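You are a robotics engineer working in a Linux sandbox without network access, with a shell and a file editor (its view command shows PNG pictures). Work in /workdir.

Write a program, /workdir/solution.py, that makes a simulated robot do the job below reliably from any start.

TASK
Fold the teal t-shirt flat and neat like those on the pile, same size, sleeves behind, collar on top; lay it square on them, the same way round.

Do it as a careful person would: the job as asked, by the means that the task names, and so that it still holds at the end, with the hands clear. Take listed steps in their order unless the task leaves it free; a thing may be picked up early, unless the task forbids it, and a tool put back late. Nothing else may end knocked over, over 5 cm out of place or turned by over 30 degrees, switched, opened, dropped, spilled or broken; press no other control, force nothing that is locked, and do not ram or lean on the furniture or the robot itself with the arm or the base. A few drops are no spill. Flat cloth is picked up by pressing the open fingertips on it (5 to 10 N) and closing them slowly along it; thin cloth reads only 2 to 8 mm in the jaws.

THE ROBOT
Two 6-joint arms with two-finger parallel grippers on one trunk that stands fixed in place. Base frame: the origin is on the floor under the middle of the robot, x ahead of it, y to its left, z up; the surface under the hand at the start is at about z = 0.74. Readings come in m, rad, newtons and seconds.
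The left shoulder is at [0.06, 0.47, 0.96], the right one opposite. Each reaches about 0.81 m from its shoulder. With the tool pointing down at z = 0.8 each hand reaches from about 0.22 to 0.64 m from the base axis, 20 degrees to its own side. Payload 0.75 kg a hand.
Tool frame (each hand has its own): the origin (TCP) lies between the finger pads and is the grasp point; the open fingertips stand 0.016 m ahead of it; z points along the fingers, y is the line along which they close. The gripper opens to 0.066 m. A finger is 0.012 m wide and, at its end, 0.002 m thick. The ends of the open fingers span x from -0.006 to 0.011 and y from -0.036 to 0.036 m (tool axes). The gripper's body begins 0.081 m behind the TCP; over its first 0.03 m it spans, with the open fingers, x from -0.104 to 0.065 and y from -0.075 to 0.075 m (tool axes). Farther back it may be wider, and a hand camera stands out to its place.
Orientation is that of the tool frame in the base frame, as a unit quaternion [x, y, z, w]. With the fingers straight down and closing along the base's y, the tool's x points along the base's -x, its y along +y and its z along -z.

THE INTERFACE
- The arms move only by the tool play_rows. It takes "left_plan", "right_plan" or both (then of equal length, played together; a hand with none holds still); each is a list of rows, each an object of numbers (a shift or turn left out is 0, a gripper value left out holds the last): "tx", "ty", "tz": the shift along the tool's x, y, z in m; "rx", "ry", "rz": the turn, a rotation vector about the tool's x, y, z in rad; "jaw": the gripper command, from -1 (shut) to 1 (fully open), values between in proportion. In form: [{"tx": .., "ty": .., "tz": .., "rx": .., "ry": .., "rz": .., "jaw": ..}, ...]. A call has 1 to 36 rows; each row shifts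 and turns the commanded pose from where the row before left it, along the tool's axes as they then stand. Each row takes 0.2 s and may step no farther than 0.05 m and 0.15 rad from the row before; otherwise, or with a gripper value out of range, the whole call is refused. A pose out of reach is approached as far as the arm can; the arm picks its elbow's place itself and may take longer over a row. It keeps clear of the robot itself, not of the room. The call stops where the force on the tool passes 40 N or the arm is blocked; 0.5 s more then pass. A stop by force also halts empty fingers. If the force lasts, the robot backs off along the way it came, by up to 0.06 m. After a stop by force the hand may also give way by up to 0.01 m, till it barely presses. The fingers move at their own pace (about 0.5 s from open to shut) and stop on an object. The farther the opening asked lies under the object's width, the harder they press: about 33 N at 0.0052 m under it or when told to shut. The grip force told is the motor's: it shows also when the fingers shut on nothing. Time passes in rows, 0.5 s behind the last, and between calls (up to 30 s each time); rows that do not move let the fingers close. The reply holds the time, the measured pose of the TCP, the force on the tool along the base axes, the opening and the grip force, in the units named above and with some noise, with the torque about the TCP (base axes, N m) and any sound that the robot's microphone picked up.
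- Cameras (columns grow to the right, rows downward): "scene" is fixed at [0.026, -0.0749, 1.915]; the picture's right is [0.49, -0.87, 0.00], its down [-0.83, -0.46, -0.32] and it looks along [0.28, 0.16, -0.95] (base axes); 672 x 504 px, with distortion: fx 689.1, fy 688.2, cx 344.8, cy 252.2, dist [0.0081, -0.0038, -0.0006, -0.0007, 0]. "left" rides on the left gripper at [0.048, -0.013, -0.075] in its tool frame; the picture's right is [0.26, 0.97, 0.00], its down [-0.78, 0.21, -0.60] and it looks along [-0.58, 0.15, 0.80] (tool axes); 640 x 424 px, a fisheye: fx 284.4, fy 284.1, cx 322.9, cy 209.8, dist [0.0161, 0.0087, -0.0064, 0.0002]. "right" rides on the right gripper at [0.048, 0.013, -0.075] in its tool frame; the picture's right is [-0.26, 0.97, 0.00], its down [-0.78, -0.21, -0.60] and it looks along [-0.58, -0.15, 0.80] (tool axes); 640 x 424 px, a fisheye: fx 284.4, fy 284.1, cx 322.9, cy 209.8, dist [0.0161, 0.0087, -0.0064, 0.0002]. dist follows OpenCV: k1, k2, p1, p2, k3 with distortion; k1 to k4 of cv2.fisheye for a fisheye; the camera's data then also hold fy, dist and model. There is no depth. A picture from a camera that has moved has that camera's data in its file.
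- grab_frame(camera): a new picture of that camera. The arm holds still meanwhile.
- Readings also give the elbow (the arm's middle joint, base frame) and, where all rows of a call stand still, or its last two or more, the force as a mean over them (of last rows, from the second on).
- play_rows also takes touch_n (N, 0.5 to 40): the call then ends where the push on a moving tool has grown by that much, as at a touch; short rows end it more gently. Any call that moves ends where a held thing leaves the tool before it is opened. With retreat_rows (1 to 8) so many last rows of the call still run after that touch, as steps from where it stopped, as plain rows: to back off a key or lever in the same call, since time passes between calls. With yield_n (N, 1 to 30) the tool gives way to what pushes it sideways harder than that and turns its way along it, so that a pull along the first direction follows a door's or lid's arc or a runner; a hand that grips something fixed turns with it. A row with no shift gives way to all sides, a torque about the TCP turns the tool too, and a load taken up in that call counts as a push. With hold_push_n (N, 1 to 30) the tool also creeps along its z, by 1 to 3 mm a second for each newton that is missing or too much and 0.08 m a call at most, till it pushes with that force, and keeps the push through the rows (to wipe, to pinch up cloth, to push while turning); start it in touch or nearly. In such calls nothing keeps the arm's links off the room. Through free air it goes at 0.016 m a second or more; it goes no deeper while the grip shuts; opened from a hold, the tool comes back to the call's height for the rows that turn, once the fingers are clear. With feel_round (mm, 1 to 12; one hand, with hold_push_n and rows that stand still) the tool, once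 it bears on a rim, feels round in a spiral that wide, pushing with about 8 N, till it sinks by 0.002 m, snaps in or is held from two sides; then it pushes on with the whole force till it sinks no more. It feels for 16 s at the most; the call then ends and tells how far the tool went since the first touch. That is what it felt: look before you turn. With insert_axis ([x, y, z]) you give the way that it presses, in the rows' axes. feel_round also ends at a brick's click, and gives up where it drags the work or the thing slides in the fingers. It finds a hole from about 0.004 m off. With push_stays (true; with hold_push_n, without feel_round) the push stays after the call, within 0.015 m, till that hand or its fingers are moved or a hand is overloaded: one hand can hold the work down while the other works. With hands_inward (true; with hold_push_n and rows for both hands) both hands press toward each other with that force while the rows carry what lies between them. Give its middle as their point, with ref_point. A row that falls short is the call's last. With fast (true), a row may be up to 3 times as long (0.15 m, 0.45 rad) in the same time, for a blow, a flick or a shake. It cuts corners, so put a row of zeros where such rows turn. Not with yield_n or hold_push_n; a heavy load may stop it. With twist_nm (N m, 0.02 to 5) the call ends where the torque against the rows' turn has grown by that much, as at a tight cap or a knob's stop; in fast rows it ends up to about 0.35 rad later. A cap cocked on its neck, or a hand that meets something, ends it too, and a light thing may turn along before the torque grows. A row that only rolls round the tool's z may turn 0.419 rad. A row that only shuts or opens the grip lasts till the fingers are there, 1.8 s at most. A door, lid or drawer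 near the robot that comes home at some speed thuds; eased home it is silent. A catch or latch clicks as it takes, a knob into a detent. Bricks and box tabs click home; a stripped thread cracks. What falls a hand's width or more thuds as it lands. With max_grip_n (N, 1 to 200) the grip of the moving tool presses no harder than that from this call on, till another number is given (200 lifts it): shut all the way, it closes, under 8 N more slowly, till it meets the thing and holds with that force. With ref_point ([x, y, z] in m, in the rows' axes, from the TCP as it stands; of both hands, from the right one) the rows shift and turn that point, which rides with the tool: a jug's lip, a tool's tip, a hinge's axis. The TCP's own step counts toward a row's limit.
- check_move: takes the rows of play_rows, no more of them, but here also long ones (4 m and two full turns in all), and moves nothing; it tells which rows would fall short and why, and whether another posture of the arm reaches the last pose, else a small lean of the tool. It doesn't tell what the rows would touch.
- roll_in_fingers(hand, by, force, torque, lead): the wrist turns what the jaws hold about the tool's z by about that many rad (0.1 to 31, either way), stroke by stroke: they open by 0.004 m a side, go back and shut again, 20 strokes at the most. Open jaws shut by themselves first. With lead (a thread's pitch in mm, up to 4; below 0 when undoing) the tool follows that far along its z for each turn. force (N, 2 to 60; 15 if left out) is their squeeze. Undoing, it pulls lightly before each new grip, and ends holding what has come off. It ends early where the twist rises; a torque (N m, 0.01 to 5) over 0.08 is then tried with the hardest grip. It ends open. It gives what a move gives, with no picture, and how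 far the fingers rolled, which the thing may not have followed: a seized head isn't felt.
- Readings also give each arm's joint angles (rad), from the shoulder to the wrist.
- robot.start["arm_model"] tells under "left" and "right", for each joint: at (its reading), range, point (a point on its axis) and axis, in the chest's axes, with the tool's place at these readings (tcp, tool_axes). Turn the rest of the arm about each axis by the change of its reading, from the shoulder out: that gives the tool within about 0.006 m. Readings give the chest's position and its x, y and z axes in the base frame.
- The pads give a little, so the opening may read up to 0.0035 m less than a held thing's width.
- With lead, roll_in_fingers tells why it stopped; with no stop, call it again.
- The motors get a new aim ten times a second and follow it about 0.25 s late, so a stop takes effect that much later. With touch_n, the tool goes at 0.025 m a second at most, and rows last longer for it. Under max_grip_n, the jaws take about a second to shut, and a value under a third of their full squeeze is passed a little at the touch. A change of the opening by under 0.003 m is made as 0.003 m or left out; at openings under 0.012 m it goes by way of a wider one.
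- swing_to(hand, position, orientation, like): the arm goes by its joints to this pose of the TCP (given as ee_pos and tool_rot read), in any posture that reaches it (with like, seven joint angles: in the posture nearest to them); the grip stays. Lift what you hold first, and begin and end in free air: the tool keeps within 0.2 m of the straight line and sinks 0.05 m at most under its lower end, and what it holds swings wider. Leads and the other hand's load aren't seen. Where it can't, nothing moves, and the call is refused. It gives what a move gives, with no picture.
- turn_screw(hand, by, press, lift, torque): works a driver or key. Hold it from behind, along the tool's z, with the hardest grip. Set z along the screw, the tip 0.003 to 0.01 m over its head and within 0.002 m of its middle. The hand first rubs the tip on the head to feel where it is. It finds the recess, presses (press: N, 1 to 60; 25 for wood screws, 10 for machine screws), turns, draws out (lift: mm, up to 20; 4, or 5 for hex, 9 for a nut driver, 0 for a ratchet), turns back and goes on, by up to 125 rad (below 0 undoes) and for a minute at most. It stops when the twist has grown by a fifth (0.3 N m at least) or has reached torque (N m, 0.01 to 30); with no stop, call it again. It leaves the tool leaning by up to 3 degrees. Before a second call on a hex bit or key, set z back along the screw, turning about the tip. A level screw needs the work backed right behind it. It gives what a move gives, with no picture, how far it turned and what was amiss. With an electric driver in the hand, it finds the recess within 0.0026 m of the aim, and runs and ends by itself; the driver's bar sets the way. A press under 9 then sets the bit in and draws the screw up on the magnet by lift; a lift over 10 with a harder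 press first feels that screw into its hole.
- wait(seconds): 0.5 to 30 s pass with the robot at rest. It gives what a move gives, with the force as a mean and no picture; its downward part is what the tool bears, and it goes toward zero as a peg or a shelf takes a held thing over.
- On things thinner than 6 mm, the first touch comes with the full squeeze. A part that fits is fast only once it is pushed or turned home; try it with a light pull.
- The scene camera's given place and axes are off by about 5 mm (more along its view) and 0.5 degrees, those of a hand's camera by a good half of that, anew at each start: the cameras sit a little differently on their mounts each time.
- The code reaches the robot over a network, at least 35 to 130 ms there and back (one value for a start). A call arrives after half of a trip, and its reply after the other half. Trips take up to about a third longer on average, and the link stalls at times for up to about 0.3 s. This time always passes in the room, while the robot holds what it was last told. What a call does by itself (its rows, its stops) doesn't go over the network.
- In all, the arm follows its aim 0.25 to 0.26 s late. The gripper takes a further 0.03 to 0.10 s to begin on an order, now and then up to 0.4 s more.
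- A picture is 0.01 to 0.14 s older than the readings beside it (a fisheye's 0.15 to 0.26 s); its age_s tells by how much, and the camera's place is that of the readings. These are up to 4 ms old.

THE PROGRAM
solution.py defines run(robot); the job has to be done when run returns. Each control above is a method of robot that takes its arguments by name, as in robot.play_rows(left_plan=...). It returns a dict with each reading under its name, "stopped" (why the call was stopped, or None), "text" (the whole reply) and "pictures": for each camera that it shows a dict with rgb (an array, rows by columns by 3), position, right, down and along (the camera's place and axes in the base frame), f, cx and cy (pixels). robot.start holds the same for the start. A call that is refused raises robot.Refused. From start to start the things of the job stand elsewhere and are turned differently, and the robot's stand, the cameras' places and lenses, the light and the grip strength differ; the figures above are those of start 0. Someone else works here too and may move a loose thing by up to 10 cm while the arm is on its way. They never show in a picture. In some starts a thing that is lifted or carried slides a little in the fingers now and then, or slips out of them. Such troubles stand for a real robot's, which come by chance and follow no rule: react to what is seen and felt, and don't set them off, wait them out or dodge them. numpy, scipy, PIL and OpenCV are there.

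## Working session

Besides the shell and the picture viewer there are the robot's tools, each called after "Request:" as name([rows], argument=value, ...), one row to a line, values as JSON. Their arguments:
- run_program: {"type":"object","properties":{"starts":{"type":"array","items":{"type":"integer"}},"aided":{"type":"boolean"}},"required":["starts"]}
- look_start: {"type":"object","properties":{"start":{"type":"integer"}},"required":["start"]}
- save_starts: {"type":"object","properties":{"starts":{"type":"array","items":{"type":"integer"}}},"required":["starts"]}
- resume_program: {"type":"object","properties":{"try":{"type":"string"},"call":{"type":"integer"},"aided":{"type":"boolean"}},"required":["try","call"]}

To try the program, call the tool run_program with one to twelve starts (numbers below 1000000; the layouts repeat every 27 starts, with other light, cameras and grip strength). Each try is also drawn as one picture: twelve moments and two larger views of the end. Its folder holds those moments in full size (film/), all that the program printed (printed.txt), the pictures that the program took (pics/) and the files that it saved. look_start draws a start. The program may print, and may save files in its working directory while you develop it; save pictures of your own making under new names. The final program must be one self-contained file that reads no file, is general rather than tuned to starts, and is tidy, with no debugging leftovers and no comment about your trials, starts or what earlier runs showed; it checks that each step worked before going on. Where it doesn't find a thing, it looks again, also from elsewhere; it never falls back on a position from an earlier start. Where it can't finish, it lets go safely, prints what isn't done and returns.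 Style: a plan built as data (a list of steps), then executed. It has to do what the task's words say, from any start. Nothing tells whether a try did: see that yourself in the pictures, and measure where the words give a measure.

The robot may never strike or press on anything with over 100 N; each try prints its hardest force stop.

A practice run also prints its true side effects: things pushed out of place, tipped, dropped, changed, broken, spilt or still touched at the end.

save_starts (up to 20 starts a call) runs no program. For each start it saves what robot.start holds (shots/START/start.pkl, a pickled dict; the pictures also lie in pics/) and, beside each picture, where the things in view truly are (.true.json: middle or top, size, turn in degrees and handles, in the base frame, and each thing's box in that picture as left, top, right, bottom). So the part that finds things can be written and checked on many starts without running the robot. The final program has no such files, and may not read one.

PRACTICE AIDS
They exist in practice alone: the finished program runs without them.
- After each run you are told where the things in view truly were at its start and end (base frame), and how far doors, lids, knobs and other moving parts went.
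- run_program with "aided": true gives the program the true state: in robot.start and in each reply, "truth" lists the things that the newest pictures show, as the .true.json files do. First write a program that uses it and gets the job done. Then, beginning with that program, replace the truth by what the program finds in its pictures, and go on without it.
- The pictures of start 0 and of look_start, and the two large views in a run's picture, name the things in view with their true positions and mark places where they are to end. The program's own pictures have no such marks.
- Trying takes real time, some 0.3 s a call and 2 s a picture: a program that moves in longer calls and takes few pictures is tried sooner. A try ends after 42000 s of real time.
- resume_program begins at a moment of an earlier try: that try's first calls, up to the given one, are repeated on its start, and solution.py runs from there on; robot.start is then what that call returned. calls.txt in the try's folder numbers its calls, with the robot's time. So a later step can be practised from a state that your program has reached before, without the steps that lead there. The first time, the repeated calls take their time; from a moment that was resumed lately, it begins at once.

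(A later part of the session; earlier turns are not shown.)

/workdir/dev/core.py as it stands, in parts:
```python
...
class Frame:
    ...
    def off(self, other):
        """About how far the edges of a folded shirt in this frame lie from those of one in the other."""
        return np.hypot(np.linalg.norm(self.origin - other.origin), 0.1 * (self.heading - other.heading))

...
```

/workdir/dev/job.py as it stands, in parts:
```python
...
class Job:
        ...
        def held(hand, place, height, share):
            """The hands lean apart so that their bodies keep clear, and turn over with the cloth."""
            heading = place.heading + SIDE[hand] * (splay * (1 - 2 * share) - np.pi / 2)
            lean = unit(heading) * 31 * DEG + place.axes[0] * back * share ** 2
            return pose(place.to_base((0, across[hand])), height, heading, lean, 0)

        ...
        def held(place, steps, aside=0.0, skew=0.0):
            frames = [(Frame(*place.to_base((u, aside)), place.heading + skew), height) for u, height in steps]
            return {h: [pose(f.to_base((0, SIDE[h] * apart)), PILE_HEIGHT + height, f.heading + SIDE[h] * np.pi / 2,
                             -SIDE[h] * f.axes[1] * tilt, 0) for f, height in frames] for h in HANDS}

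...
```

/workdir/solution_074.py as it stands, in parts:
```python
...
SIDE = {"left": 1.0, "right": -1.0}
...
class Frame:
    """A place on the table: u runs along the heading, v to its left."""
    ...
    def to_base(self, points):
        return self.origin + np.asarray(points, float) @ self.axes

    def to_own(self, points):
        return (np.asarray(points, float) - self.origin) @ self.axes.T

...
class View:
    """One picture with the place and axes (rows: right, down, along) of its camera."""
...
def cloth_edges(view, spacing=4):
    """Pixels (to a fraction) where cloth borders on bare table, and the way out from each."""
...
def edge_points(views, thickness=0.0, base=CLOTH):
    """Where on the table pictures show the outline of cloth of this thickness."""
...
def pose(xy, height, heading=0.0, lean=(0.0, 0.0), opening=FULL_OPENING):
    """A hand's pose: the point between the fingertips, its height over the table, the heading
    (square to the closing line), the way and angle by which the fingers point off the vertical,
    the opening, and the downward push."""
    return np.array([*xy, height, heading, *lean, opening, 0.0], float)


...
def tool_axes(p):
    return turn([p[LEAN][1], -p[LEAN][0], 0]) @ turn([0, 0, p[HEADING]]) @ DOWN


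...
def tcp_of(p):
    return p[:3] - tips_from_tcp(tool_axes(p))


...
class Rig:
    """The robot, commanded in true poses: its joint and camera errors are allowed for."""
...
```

View /workdir/pics/m.png

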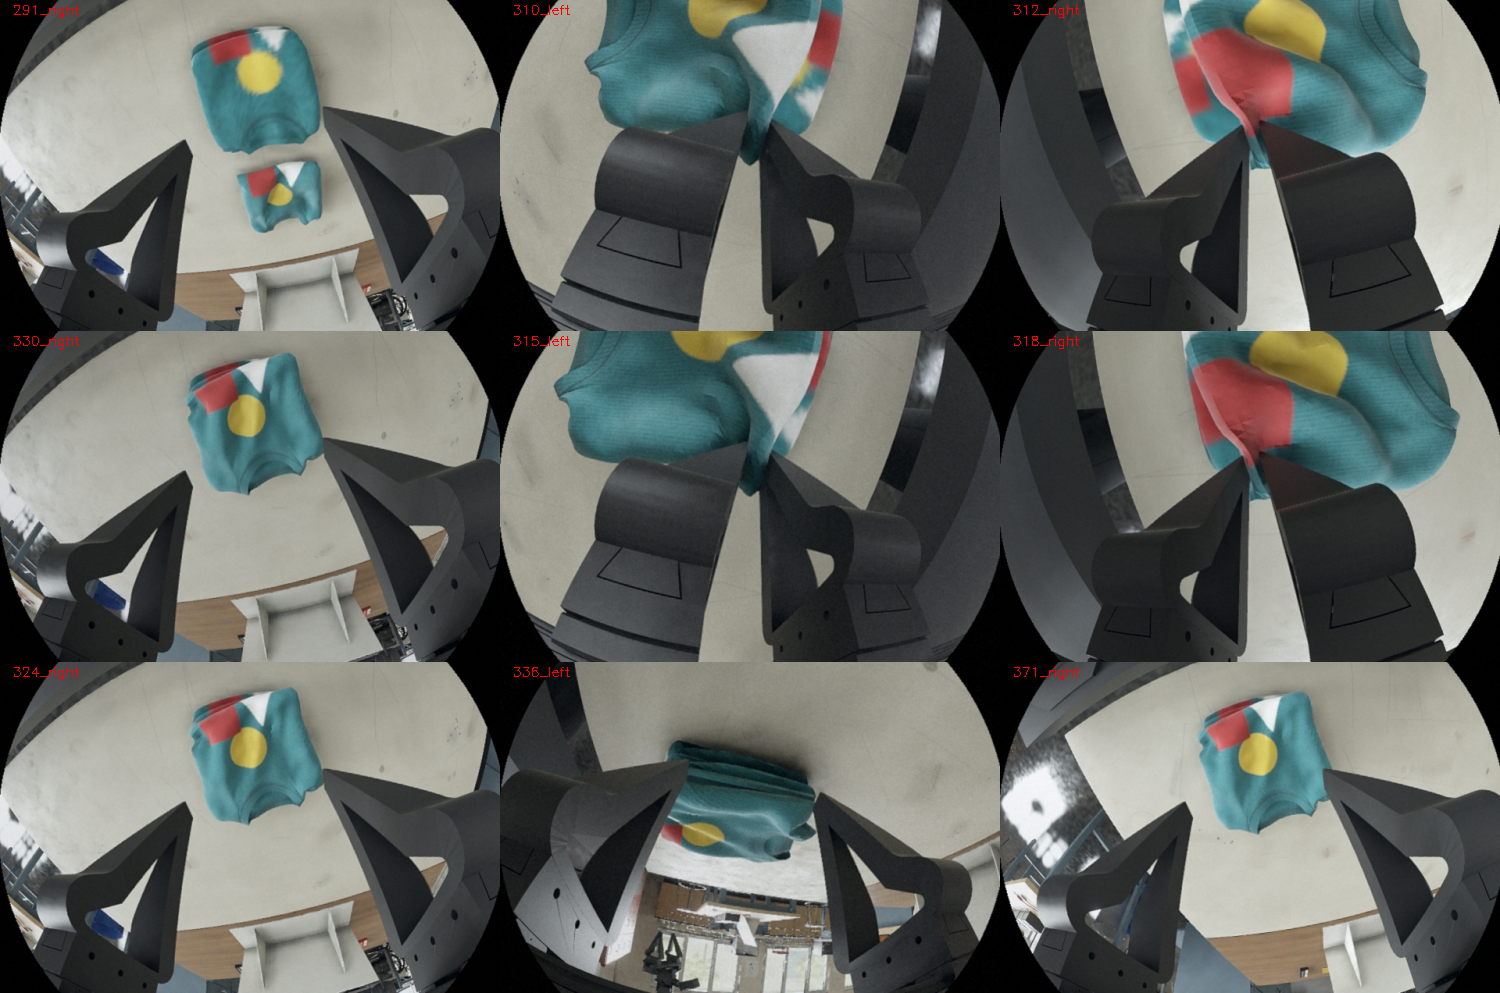

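```bash
cd /workdir/runs; cat > ../dev/skw.py <<'E'
import glob,re,sys,numpy as np
for f in sorted(sum([glob.glob(p+'/log.txt') for p in sys.argv[1:]],[])):
    L=open(f).read().split('\n'); off=[]; held=[]; laid=None; pre=None; g=None
    for l in L:
        if l.startswith('trailing'):
            s=eval(l[9:].replace('np.int64','')); off.append((s[0][1]-s[1][1])/2 if min(s[0][0],s[1][0])>5 else 0)
        if l.startswith('PPROBE'):
            q=np.array([eval(x) for x in re.findall(r' (\(-?\d+,-?\d+,-?\d+\))',l)])
            if len(q)<6: continue
            if l.startswith('PPROBE held'): held.append(q)
            if l.startswith('PPROBE laid') and laid is None: laid=q
            if l.startswith('PPROBE pile') and not held: pre=q
    if laid is None or len(off)<3: continue
    ang=lambda q:np.degrees(np.arctan2(q[1,0]-q[0,0],q[0,1]-q[1,1]))
    print(f[:13],'off',off,'skew %.1f'%np.degrees(-7e-3*(np.clip(off[0],-20,20)+np.clip(off[1],-20,20))),'| pre neck-centre v',pre[4,1]-pre[5,1],'| held neck v',[int(h[4,1]) for h in held],'| laid neck',laid[4,:2],'centre',laid[5,:2],'hem angle pre %.0f post %.0f'%(ang(pre),ang(laid)))
E
python3 ../dev/skw.py '068_start*' '070_start*' '073_start*'
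```

```text
068_start298/ off [-0.5, -2.5, -1.5] skew 1.2 | pre neck-centre v 9 | held neck v [7, 7, 7] | laid neck [83  9] centre [-2 -2] hem angle pre 7 post 2
068_start299/ off [6.5, 3.0, -2.5] skew -3.8 | pre neck-centre v 3 | held neck v [3, -2, -6] | laid neck [80 -6] centre [-2 -3] hem angle pre -17 post -18
068_start302/ off [-2.5, -4.5, -6.5] skew 2.8 | pre neck-centre v 5 | held neck v [-3, 0, 4] | laid neck [79  3] centre [-5 -3] hem angle pre 1 post -1
068_start303/ off [-9.5, -1.0, -6.0] skew 4.2 | pre neck-centre v -2 | held neck v [-6, 1, 5] | laid neck [85  5] centre [0 3] hem angle pre -3 post 4
068_start305/ off [4.5, -2.0, 3.0] skew -1.0 | pre neck-centre v -2 | held neck v [3, 3, 2] | laid neck [86  3] centre [-4  1] hem angle pre -5 post 6
068_start306/ off [1.0, -1.0, 1.5] skew -0.0 | pre neck-centre v 1 | held neck v [7, 5, 5] | laid neck [85  5] centre [-1  5] hem angle pre -4 post 1
068_start307/ off [6.5, -3.0, -1.5] skew -1.4 | pre neck-centre v 8 | held neck v [15, 13, 13] | laid neck [80 13] centre [-4  1] hem angle pre -9 post -7
068_start308/ off [-2.0, -1.5, 3.0] skew 1.4 | pre neck-centre v 4 | held neck v [0, 2, 4] | laid neck [78  4] centre [-6  0] hem angle pre 0 post 1
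068_start310/ off [-9.0, 1.0, 8.0] skew 3.2 | pre neck-centre v -6 | held neck v [-4, 2, 6] | laid neck [81  8] centre [-5  6] hem angle pre -11 post 1
068_start312/ off [1.0, 1.0, 2.0] skew -0.8 | pre neck-centre v -4 | held neck v [-1, 0, 0] | laid neck [80  1] centre [-3 -1] hem angle pre -4 post -6
068_start314/ off [5.0, 6.0, 2.5] skew -4.4 | pre neck-centre v -5 | held neck v [0, 0, -5] | laid neck [78 -5] centre [ 0 -1] hem angle pre -5 post -6
068_start323/ off [2.5, 3.0, 0.5] skew -2.2 | pre neck-centre v -3 | held neck v [3, 3, 0] | laid neck [81  0] centre [ 0 -1] hem angle pre 0 post -5
070_start1002 off [3.5, 0.0, -3.0] skew -1.4 | pre neck-centre v 0 | held neck v [-8, -11, -14] | laid neck [ 74 -14] centre [-8 -5] hem angle pre -5 post -4
070_start1007 off [-6.0, 2.0, 4.5] skew 1.6 | pre neck-centre v 6 | held neck v [7, 9, 7] | laid neck [78  8] centre [-4  0] hem angle pre -7 post -12
070_start1010 off [4.5, -1.5, -2.0] skew -1.2 | pre neck-centre v 1 | held neck v [1, -3, -3] | laid neck [75 -5] centre [-7 -3] hem angle pre -1 post -2
073_start326/ off [-1.0, -3.5, -1.0] skew 1.8 | pre neck-centre v -12 | held neck v [-2, -4, 0] | laid neck [83 -1] centre [-2 -1] hem angle pre 0 post 7
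073_start332/ off [5.5, 4.0, 3.0] skew -3.8 | pre neck-centre v 1 | held neck v [8, 6, 3] | laid neck [84  4] centre [-4 -4] hem angle pre 1 post 5
073_start334/ off [1.5, 2.0, 1.5] skew -1.4 | pre neck-centre v 0 | held neck v [8, 7, 6] | laid neck [80  6] centre [-4 -2] hem angle pre -15 post 9
073_start339/ off [3.0, -2.0, -7.5] skew -0.4 | pre neck-centre v -5 | held neck v [-8, -8, -7] | laid neck [63 -5] centre [-11  -3] hem angle pre -8 post -10
073_start341/ off [3.5, 2.5, 1.5] skew -2.4 | pre neck-centre v 6 | held neck v [8, 6, 4] | laid neck [78  4] centre [-6 -1] hem angle pre 3 post -3
073_start347/ off [0.5, 0.0, -0.5] skew -0.2 | pre neck-centre v 0 | held neck v [0, -1, -2] | laid neck [81 -2] centre [-5 -2] hem angle pre -3 post -5
```

Request:
save_starts(starts=[1018])

```text
shots/1018: start.pkl, pics/000_scene.true.json, pics/000_right.true.json, pics/000_left.true.json
```

```bash
cd /workdir; cat > dev/tro.py <<'E'
import sys,glob,json,pickle,cv2,numpy as np,importlib.util
spec=importlib.util.spec_from_file_location('sol','/workdir/solution_074.py'); S=importlib.util.module_from_spec(spec); spec.loader.exec_module(S)
from scipy.spatial.transform import Rotation
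class R: start=pickle.load(open('/workdir/shots/1018/start.pkl','rb'))
rig=S.Rig(R); D=S.DEG
def load(f,h):
    d=json.load(open(f[:-4]+'.json')); d['rgb']=cv2.imread(f)[:,:,::-1].copy(); return S.View(h,d)
pile=S.Frame(0.38,0.02,0); grip=0.026-0.086; aside=skew=0
ims=[]
for (u,height),names in zip([(grip+0.036,0.062),(grip+0.014,0.042)],[('310_left','312_right'),('315_left','318_right')]):
    sides=[]; tips=[]
    for h,n in zip(S.HANDS,names):
        v=load(f'/workdir/runs/074_start1018/pics/{n}.png',h)
        spot,look=rig.mount[h]; ax=v.axes.T@look; tips.append(v.position-ax@spot+0.016*ax[:,2])
        f=S.Frame(*pile.to_base((u,aside)),skew)
        p=S.pose(f.to_base((0,S.SIDE[h]*0.054)),0.04+height,f.heading+S.SIDE[h]*np.pi/2,-S.SIDE[h]*f.axes[1]*16*D,0)
        ax=S.tool_axes(p); v.position=S.tcp_of(p)+ax@spot; v.axes=look@ax.T
        uu,vv=pile.to_own(S.edge_points([v],base=0.792)).T
        out=S.SIDE[h]*vv[(uu>0.03)&(uu<0.12)]; out=out[(out>0.04)&(out<0.14)]; sides.append(out)
        im=v.rgb[:,:,::-1].copy(); px,_=S.cloth_edges(v); ok=(uu>0.03)&(uu<0.12)&(S.SIDE[h]*vv>0.04)&(S.SIDE[h]*vv<0.14)
        for q,o in zip(px,ok): cv2.circle(im,tuple(int(x) for x in q),2,(0,0,255) if o else (255,0,0),-1)
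        ims.append(im)
    off=(np.percentile(sides[0],75)-np.percentile(sides[1],75))/2
    d=tips[0]-tips[1]
    print(names,[(len(s),round(np.percentile(s,75)*1000)) for s in sides],'offset',round(off*1000,1),'read grip line',np.degrees(np.arctan2(-d[0],d[1])).round(1))
    off=np.clip(off,-0.02,0.02); aside-=0.2*off; skew-=7*off; print('skew',np.degrees(skew))
cv2.imwrite('/workdir/pics/m.png',np.vstack([np.hstack(ims[:2]),np.hstack(ims[2:])]))
E
python3 dev/tro.py
```

```text
('310_left', '312_right') [(22, 73), (29, 89)] offset -7.8 read grip line -1.8
skew 3.1421928037002598
('315_left', '318_right') [(35, 85), (32, 89)] offset -2.1 read grip line -0.0
skew 3.9694682584456236
```

```bash
cd /workdir; cmp solution.py solution_074.py && echo same
```

```text
same
```

Request:
run_program(starts=[1024,1025,1026,1027,1028,1029,1030,1031,1032,1033,1034,1035], aided=false)

```text
start 1024: the program ran to its end; ended at 529 s after 332 calls; force stops 0; side effects: none; picture: runs/076_start1024/film.png
truly, at the start (base frame, m): teal t-shirt middle [0.39, 0.072, 0.742], its own corners (two of the hem, then the upper outer ends) [[0.2, -0.052, 0.742], [0.216, 0.217, 0.745], [0.49, 0.275, 0.743], [0.465, -0.142, 0.743]], the middle of its top edge [0.55, 0.062, 0.742], 100% lying open; folded teal t-shirt middle [0.432, -0.287, 0.77], turned -70.0 degrees; folded teal t-shirt middle [0.432, -0.29, 0.75], turned -73.0 degrees
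truly, at the end (base frame, m): teal t-shirt middle [0.436, -0.297, 0.794], its own corners (two of the hem, then the upper outer ends) [[0.5, -0.258, 0.787], [0.503, -0.292, 0.795], [0.466, -0.308, 0.788], [0.469, -0.325, 0.808]], the middle of its top edge [0.518, -0.268, 0.789], 27% lying open; folded teal t-shirt middle [0.436, -0.293, 0.77], turned -75.0 degrees; folded teal t-shirt middle [0.441, -0.29, 0.75], turned -76.0 degrees
The shirt lies folded on the pile.

start 1025: the program ran to its end; ended at 490 s after 312 calls; force stops 0; side effects: none; picture: runs/076_start1025/film.png
truly, at the start (base frame, m): teal t-shirt middle [0.376, -0.117, 0.742], its own corners (two of the hem, then the upper outer ends) [[0.208, -0.269, 0.742], [0.181, -0.001, 0.745], [0.442, 0.1, 0.743], [0.484, -0.316, 0.743]], the middle of its top edge [0.536, -0.101, 0.742], 100% lying open; folded teal t-shirt middle [0.34, -0.521, 0.77], turned -100.0 degrees; folded teal t-shirt middle [0.335, -0.536, 0.75], turned -103.0 degrees
truly, at the end (base frame, m): teal t-shirt middle [0.335, -0.527, 0.793], its own corners (two of the hem, then the upper outer ends) [[0.401, -0.519, 0.791], [0.391, -0.554, 0.797], [0.371, -0.542, 0.785], [0.385, -0.549, 0.797]], the middle of its top edge [0.419, -0.538, 0.782], 29% lying open; folded teal t-shirt middle [0.336, -0.525, 0.77], turned -100.0 degrees; folded teal t-shirt middle [0.334, -0.535, 0.75], turned -99.0 degrees
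The shirt lies folded on the pile.

start 1026: the program ran to its end; ended at 519 s after 332 calls; force stops 0; side effects: none; picture: runs/076_start1026/film.png
truly, at the start (base frame, m): teal t-shirt middle [0.407, 0.119, 0.742], its own corners (two of the hem, then the upper outer ends) [[0.21, 0.006, 0.742], [0.241, 0.273, 0.745], [0.518, 0.316, 0.743], [0.47, -0.099, 0.743]], the middle of its top edge [0.566, 0.1, 0.742], 100% lying open; folded teal t-shirt middle [0.454, -0.296, 0.77], turned -77.0 degrees; folded teal t-shirt middle [0.454, -0.299, 0.75], turned -79.0 degrees
truly, at the end (base frame, m): teal t-shirt middle [0.449, -0.3, 0.793], its own corners (two of the hem, then the upper outer ends) [[0.496, -0.265, 0.794], [0.507, -0.295, 0.794], [0.502, -0.278, 0.788], [0.5, -0.324, 0.801]], the middle of its top edge [0.533, -0.275, 0.782], 29% lying open; folded teal t-shirt middle [0.452, -0.301, 0.77], turned -77.0 degrees; folded teal t-shirt middle [0.451, -0.3, 0.75], turned -77.0 degrees
The shirt lies folded on the pile.

start 1027: the program ran to its end; ended at 548 s after 353 calls; force stops 0; side effects: none; picture: runs/076_start1027/film.png
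truly, at the start (base frame, m): teal t-shirt middle [0.375, 0.033, 0.742], its own corners (two of the hem, then the upper outer ends) [[0.194, -0.104, 0.742], [0.191, 0.165, 0.745], [0.46, 0.243, 0.743], [0.465, -0.175, 0.743]], the middle of its top edge [0.535, 0.035, 0.742], 100% lying open; folded teal t-shirt middle [0.444, -0.388, 0.77], turned -122.0 degrees; folded teal t-shirt middle [0.436, -0.393, 0.75], turned -124.0 degrees
truly, at the end (base frame, m): teal t-shirt middle [0.446, -0.396, 0.794], its own corners (two of the hem, then the upper outer ends) [[0.516, -0.398, 0.788], [0.493, -0.441, 0.794], [0.485, -0.42, 0.786], [0.479, -0.428, 0.799]], the middle of its top edge [0.523, -0.436, 0.783], 30% lying open; folded teal t-shirt middle [0.447, -0.397, 0.77], turned -123.0 degrees; folded teal t-shirt middle [0.443, -0.398, 0.75], turned -123.0 degrees
Trying to turn it the pile's way round: the shirt is not where it was.
Trying to turn it the pile's way round: the shirt is not where it was.
The shirt lies folded on the pile.

start 1028: the program ran to its end; ended at 495 s after 314 calls; force stops 0; side effects: none; picture: runs/076_start1028/film.png
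truly, at the start (base frame, m): teal t-shirt middle [0.466, 0.088, 0.742], its own corners (two of the hem, then the upper outer ends) [[0.323, -0.087, 0.742], [0.257, 0.174, 0.745], [0.5, 0.312, 0.743], [0.603, -0.093, 0.743]], the middle of its top edge [0.622, 0.127, 0.742], 100% lying open; folded teal t-shirt middle [0.537, -0.288, 0.77], turned -111.0 degrees; folded teal t-shirt middle [0.53, -0.3, 0.75], turned -113.0 degrees
truly, at the end (base frame, m): teal t-shirt middle [0.514, -0.302, 0.793], its own corners (two of the hem, then the upper outer ends) [[0.593, -0.273, 0.79], [0.581, -0.346, 0.796], [0.556, -0.336, 0.791], [0.545, -0.291, 0.789]], the middle of its top edge [0.592, -0.315, 0.787], 28% lying open; folded teal t-shirt middle [0.514, -0.3, 0.77], turned -100.0 degrees; folded teal t-shirt middle [0.51, -0.31, 0.75], turned -100.0 degrees
The shirt lies folded on the pile.

start 1029: the program ran to its end; ended at 501 s after 332 calls; force stops 0; side effects: none; picture: runs/076_start1029/film.png
truly, at the start (base frame, m): teal t-shirt middle [0.43, 0.125, 0.742], its own corners (two of the hem, then the upper outer ends) [[0.241, -0.001, 0.742], [0.254, 0.268, 0.745], [0.527, 0.329, 0.743], [0.507, -0.088, 0.743]], the middle of its top edge [0.59, 0.117, 0.742], 100% lying open; folded teal t-shirt middle [0.387, -0.222, 0.77], turned -92.0 degrees; folded teal t-shirt middle [0.384, -0.233, 0.75], turned -95.0 degrees
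truly, at the end (base frame, m): teal t-shirt middle [0.391, -0.229, 0.794], its own corners (two of the hem, then the upper outer ends) [[0.465, -0.213, 0.792], [0.461, -0.263, 0.794], [0.422, -0.294, 0.789], [0.421, -0.264, 0.809]], the middle of its top edge [0.473, -0.232, 0.79], 26% lying open; folded teal t-shirt middle [0.393, -0.228, 0.77], turned -91.0 degrees; folded teal t-shirt middle [0.389, -0.233, 0.75], turned -93.0 degrees
The shirt lies folded on the pile.

start 1030: the program ran to its end; ended at 511 s after 332 calls; force stops 0; side effects: none; picture: runs/076_start1030/film.png
truly, at the start (base frame, m): teal t-shirt middle [0.435, 0.083, 0.742], its own corners (two of the hem, then the upper outer ends) [[0.232, -0.016, 0.742], [0.281, 0.249, 0.745], [0.56, 0.273, 0.743], [0.484, -0.138, 0.743]], the middle of its top edge [0.594, 0.054, 0.742], 100% lying open; folded teal t-shirt middle [0.383, -0.227, 0.77], turned -98.0 degrees; folded teal t-shirt middle [0.378, -0.241, 0.75], turned -100.0 degrees
truly, at the end (base frame, m): teal t-shirt middle [0.386, -0.231, 0.793], its own corners (two of the hem, then the upper outer ends) [[0.464, -0.196, 0.795], [0.444, -0.264, 0.789], [0.431, -0.255, 0.789], [0.43, -0.268, 0.799]], the middle of its top edge [0.471, -0.232, 0.784], 27% lying open; folded teal t-shirt middle [0.39, -0.23, 0.77], turned -95.0 degrees; folded teal t-shirt middle [0.385, -0.238, 0.75], turned -95.0 degrees
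The shirt lies folded on the pile.

start 1031: the program ran to its end; ended at 478 s after 314 calls; force stops 0; side effects: none; picture: runs/076_start1031/film.png
truly, at the start (base frame, m): teal t-shirt middle [0.454, 0.048, 0.742], its own corners (two of the hem, then the upper outer ends) [[0.243, -0.034, 0.742], [0.314, 0.226, 0.745], [0.594, 0.227, 0.743], [0.484, -0.177, 0.743]], the middle of its top edge [0.61, 0.006, 0.742], 100% lying open; folded teal t-shirt middle [0.369, -0.343, 0.77], turned -68.0 degrees; folded teal t-shirt middle [0.369, -0.346, 0.75], turned -71.0 degrees
truly, at the end (base frame, m): teal t-shirt middle [0.368, -0.355, 0.793], its own corners (two of the hem, then the upper outer ends) [[0.422, -0.298, 0.79], [0.436, -0.35, 0.793], [0.427, -0.358, 0.789], [0.407, -0.371, 0.799]], the middle of its top edge [0.448, -0.324, 0.786], 29% lying open; folded teal t-shirt middle [0.373, -0.35, 0.77], turned -72.0 degrees; folded teal t-shirt middle [0.372, -0.349, 0.75], turned -73.0 degrees
The shirt lies folded on the pile.

start 1032: the program ran to its end; ended at 472 s after 314 calls; force stops 0; side effects: none; picture: runs/076_start1032/film.png
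truly, at the start (base frame, m): teal t-shirt middle [0.467, 0.061, 0.742], its own corners (two of the hem, then the upper outer ends) [[0.288, -0.079, 0.742], [0.281, 0.19, 0.745], [0.549, 0.272, 0.743], [0.56, -0.146, 0.743]], the middle of its top edge [0.627, 0.065, 0.742], 100% lying open; folded teal t-shirt middle [0.392, -0.375, 0.77], turned -59.0 degrees; folded teal t-shirt middle [0.393, -0.382, 0.75], turned -62.0 degrees
truly, at the end (base frame, m): teal t-shirt middle [0.399, -0.38, 0.794], its own corners (two of the hem, then the upper outer ends) [[0.437, -0.312, 0.791], [0.461, -0.373, 0.792], [0.45, -0.36, 0.787], [0.409, -0.393, 0.803]], the middle of its top edge [0.473, -0.333, 0.782], 29% lying open; folded teal t-shirt middle [0.401, -0.378, 0.77], turned -59.0 degrees; folded teal t-shirt middle [0.399, -0.382, 0.75], turned -59.0 degrees
The shirt lies folded on the pile.

start 1033: the program ran to its end; ended at 496 s after 312 calls; force stops 0; side effects: none; picture: runs/076_start1033/film.png
truly, at the start (base frame, m): teal t-shirt middle [0.436, -0.134, 0.742], its own corners (two of the hem, then the upper outer ends) [[0.237, -0.241, 0.742], [0.276, 0.025, 0.745], [0.553, 0.061, 0.743], [0.493, -0.353, 0.743]], the middle of its top edge [0.596, -0.157, 0.742], 100% lying open; folded teal t-shirt middle [0.403, -0.478, 0.77], turned -57.0 degrees; folded teal t-shirt middle [0.404, -0.487, 0.75], turned -60.0 degrees
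truly, at the end (base frame, m): teal t-shirt middle [0.406, -0.49, 0.792], its own corners (two of the hem, then the upper outer ends) [[0.445, -0.417, 0.795], [0.476, -0.488, 0.794], [0.438, -0.469, 0.785], [0.444, -0.478, 0.792]], the middle of its top edge [0.483, -0.452, 0.784], 31% lying open; folded teal t-shirt middle [0.41, -0.483, 0.77], turned -62.0 degrees; folded teal t-shirt middle [0.407, -0.485, 0.75], turned -62.0 degrees
The shirt lies folded on the pile.

start 1034: the program ran to its end; ended at 519 s after 332 calls; force stops 0; side effects: none; picture: runs/076_start1034/film.png
truly, at the start (base frame, m): teal t-shirt middle [0.388, 0.059, 0.742], its own corners (two of the hem, then the upper outer ends) [[0.201, -0.069, 0.742], [0.211, 0.2, 0.745], [0.483, 0.265, 0.743], [0.468, -0.153, 0.743]], the middle of its top edge [0.548, 0.053, 0.742], 100% lying open; folded teal t-shirt middle [0.387, -0.332, 0.77], turned -106.0 degrees; folded teal t-shirt middle [0.381, -0.347, 0.75], turned -109.0 degrees
truly, at the end (base frame, m): teal t-shirt middle [0.385, -0.339, 0.794], its own corners (two of the hem, then the upper outer ends) [[0.467, -0.328, 0.79], [0.443, -0.381, 0.795], [0.419, -0.375, 0.794], [0.398, -0.377, 0.804]], the middle of its top edge [0.465, -0.367, 0.79], 27% lying open; folded teal t-shirt middle [0.388, -0.337, 0.77], turned -108.0 degrees; folded teal t-shirt middle [0.384, -0.35, 0.75], turned -109.0 degrees
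The shirt lies folded on the pile.

start 1035: the program ran to its end; ended at 497 s after 315 calls; force stops 0; side effects: none; picture: runs/076_start1035/film.png
truly, at the start (base frame, m): teal t-shirt middle [0.489, 0.145, 0.742], its own corners (two of the hem, then the upper outer ends) [[0.315, 0.0, 0.742], [0.299, 0.269, 0.745], [0.564, 0.359, 0.743], [0.589, -0.058, 0.743]], the middle of its top edge [0.649, 0.155, 0.742], 100% lying open
truly, at the end (base frame, m): teal t-shirt middle [0.592, -0.266, 0.793], its own corners (two of the hem, then the upper outer ends) [[0.634, -0.214, 0.791], [0.66, -0.251, 0.797], [0.634, -0.231, 0.786], [0.641, -0.262, 0.801]], the middle of its top edge [0.664, -0.225, 0.782], 29% lying open; folded teal t-shirt middle [0.594, -0.266, 0.77], turned -61.0 degrees; folded teal t-shirt middle [0.591, -0.269, 0.75], turned -61.0 degrees
The shirt lies folded on the pile.
```

```bash
cd /workdir/runs; python3 ../dev/fin.py 075_start*
```

```text
Traceback (most recent call last):
  File "/workdir/runs/../dev/fin.py", line 11, in <module>
    v=load(fs[-1]); top=0.74+0.062
           ~~^^^^
IndexError: list index out of range
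```

View /workdir/pics/f.png

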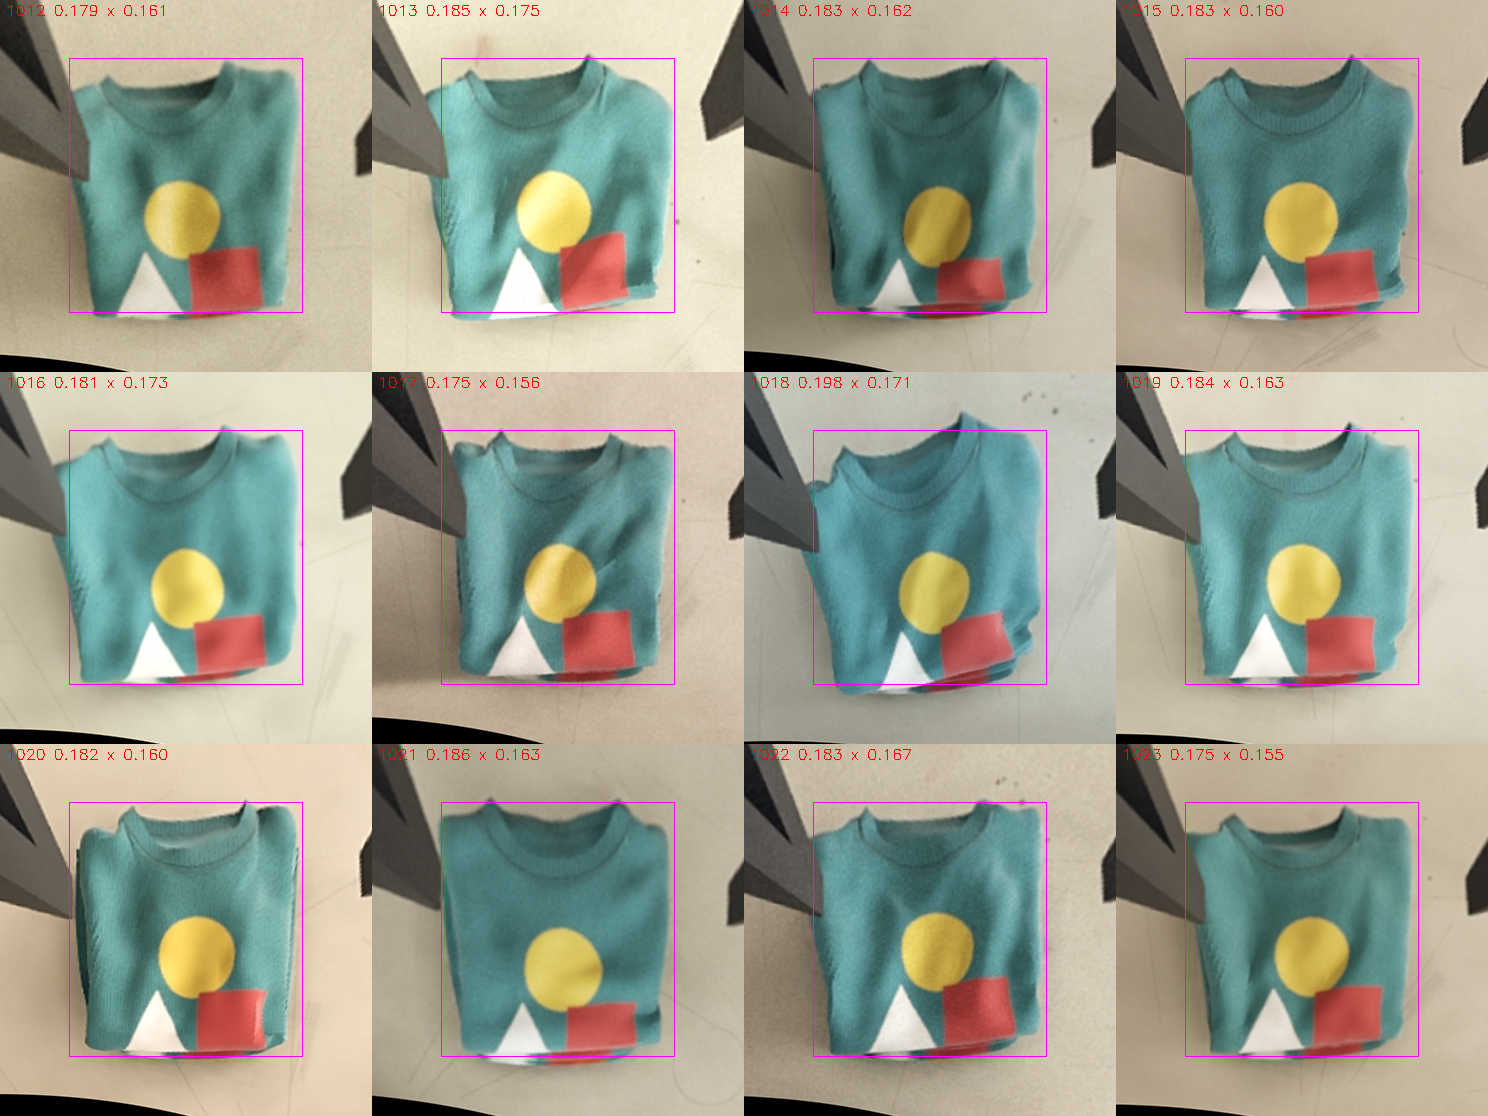

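```bash
cd /workdir/runs; python3 ../dev/fin.py 076_start*; ls 076_start1027/pics/*.png | sort -t/ -k3 -n | sed 's/.*\///' | tail -55 | tr '\n' ' '
```

```text
076_start1024 [0.182 0.154]
076_start1025 [0.183 0.167]
076_start1026 [0.178 0.162]
076_start1027 [0.181 0.163]
076_start1028 [0.18  0.164]
076_start1029 [0.186 0.156]
076_start1030 [0.186 0.157]
076_start1031 [0.188 0.175]
076_start1032 [0.19  0.171]
076_start1033 [0.182 0.188]
076_start1034 [0.187 0.157]
076_start1035 [0.182 0.16 ]
162_scene.png 165_left.png 176_left.png 180_right.png 182_scene.png 185_left.png 187_right.png 195_scene.png 197_left.png 199_right.png 206_left.png 209_right.png 211_scene.png 214_left.png 226_left.png 230_right.png 232_scene.png 235_left.png 242_right.png 246_right.png 249_left.png 252_right.png 254_scene.png 257_left.png 264_right.png 268_right.png 271_left.png 274_right.png 276_scene.png 279_right.png 282_right.png 285_right.png 296_right.png 299_right.png 303_left.png 306_right.png 315_left.png 317_right.png 320_left.png 323_right.png 329_right.png 332_right.png 335_right.png 341_left.png 348_right.png 352_right.png 356_right.png 363_right.png 366_right.png 371_right.png 378_right.png 381_right.png 384_right.png 388_right.png 391_right.png 
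```

View /workdir/pics/f.png

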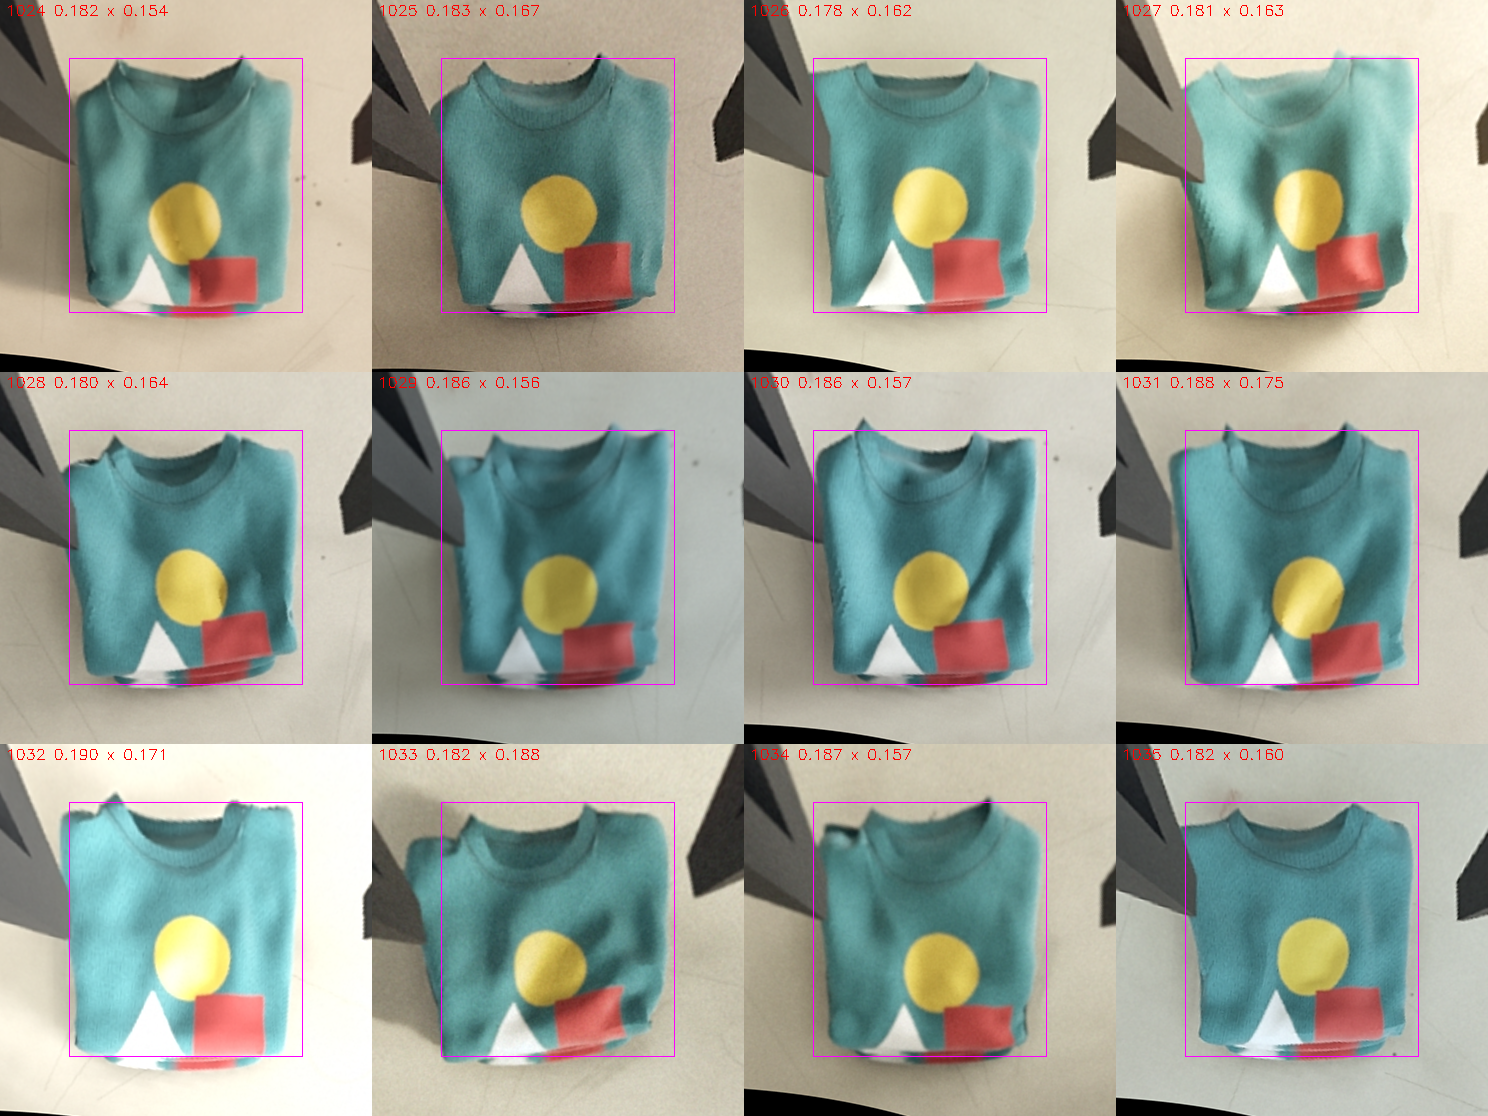

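```bash
cd /workdir/runs; P=076_start1027/pics; python3 ../dev/vm.py 4 $P/226_left.png $P/230_right.png $P/232_scene.png $P/235_left.png $P/249_left.png $P/252_right.png $P/254_scene.png $P/257_left.png $P/271_left.png $P/274_right.png $P/276_scene.png $P/296_right.png; echo; grep -h -B6 -A0 "^hover" 06[4-8]_start*/log.txt 07[03]_start*/log.txt >/dev/null; for f in 06[0-8]_start*/log.txt 07[03]_start*/log.txt; do awk -v f=$f '/=====/{s=$0;n=0} s~/turn it/ && /^hover/ {n++; if(n>1) print f, $0}' $f; done
```

```text
063_start271/log.txt hover 79 63 156 [13.4 -5.8]
063_start277/log.txt hover 73 52 145 [25. -4.]
063_start282/log.txt hover 68 41 168 [11.5 -6.2]
063_start291/log.txt hover 67 56 145 [ 1.7 -3. ]
063_start292/log.txt hover 74 56 178 [2.  0.7]
064_start282/log.txt hover 56 53 147 [25.8 -5.7]
064_start284/log.txt hover 74 35 189 [ 14.  -15.2]
064_start296/log.txt hover 77 52 168 [32.1 -6.6]
068_start307/log.txt hover 38 47 182 [ 12.6 -17.3]
068_start312/log.txt hover 70 60 153 [16.1 -5.7]
073_start347/log.txt hover 55 35 150 [ 8.  -3.5]
```

View /workdir/pics/m.png

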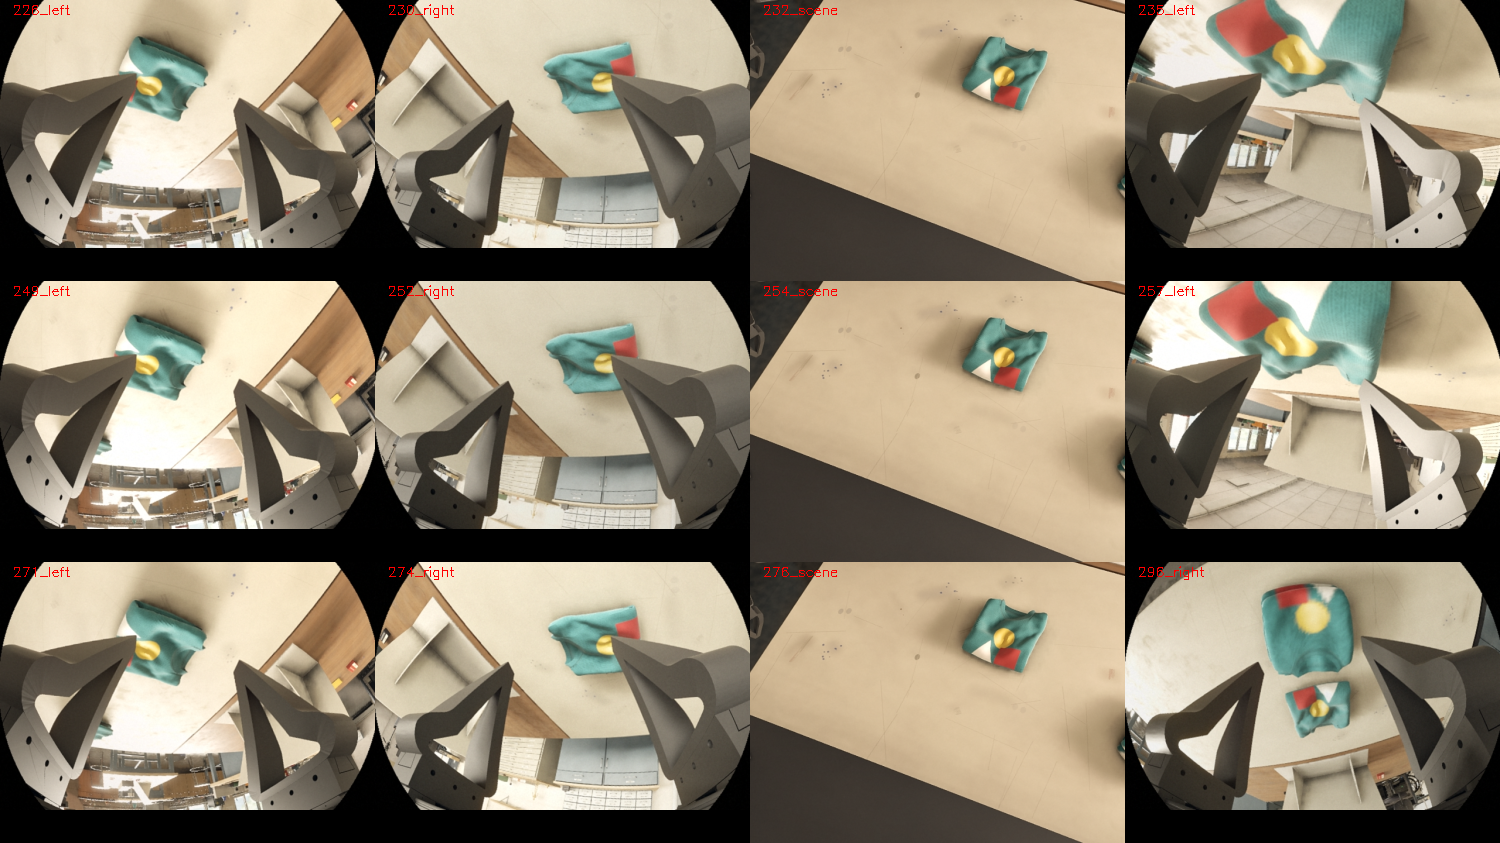

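```bash
cd /workdir/runs; python3 - <<'E'
import glob,re,numpy as np
R=[];H=[]
for f in sorted(glob.glob('06[3-8]_start*/log.txt')+glob.glob('07[03]_start*/log.txt')):
    s='';got=[]
    for l in open(f):
        if l.startswith('====='): s=l
        if 'turn it' in s and l.startswith('found'):
            x,y,a=eval(re.search(r'\(.*?\)',l).group(0)); w=np.array(re.search(r'\[(.*?)\]',l).group(1).split(),float)/1000
            u=(w[4]+0.357)/2; wl=np.interp(u,(0,.335),w[:2]); wr=np.interp(u,(0,.335),w[2:4]); v=(wl-wr)/2; t=np.radians(a)
            got.append((x+u*np.cos(t)-v*np.sin(t)-0.6,y+u*np.sin(t)+v*np.cos(t)-0.01,a))
        if l.startswith('hover') and ('turn it' in s or 'lay it' in s):
            p=l.split(); H.append((s[6:12],len(got)>0 and 'turn' in s,int(p[1]),int(p[2]),int(p[3])))
    if got: R.append(got[0]); 
    if len(got)>1: print(f[:13],[(round(a*1000),round(b*1000),c) for a,b,c in got])
R=np.array(R)*[1000,1000,1]; print(len(R),'first slide: mean',R.mean(0).round(1),'sd',R.std(0).round(1),'min',R.min(0).round(1),'max',R.max(0).round(1))
for k in sorted(set(h[:2] for h in H)):
    v=np.array([h[2:] for h in H if h[:2]==k]); print(k,len(v),'still/met',np.percentile(v[:,0]/np.maximum(v[:,1],1),[0,5,50]).round(2),'still',np.percentile(v[:,0],[0,5,50]))
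E
```

```text
063_start271/ [(1, -5, -13.0), (2, -2, -0.5)]
063_start277/ [(3, -5, -7.5), (2, -2, -3.1)]
063_start282/ [(3, -7, -10.7), (5, -3, 0.7)]
063_start291/ [(-1, -10, -14.0), (0, -4, -0.2)]
063_start292/ [(4, -8, -7.2), (-1, -1, -0.8)]
064_start282/ [(5, -9, -9.6), (9, -3, 0.0)]
064_start284/ [(-2, -9, -8.7), (10, -5, 0.3)]
064_start296/ [(2, -6, -9.5), (7, -6, -0.1)]
068_start307/ [(-3, -12, -8.2), (8, -8, 2.0)]
068_start312/ [(13, 1, -10.7), (14, 0, 2.7)]
073_start347/ [(2, -1, -7.1), (3, 0, 0.2)]
45 first slide: mean [ 2.6 -4.3 -6.1] sd [3.7 4.1 2.6] min [ -4.5 -15.  -14. ] max [12.8  5.4 -1.6]
('lay it', False) 52 still/met [1.04 1.05 1.1 ] still [122.  133.  162.5]
('turn i', False) 45 still/met [0.8  0.87 1.03] still [ 66.   79.6 104. ]
('turn i', True) 11 still/met [0.81 0.93 1.32] still [38.  46.5 70. ]
```

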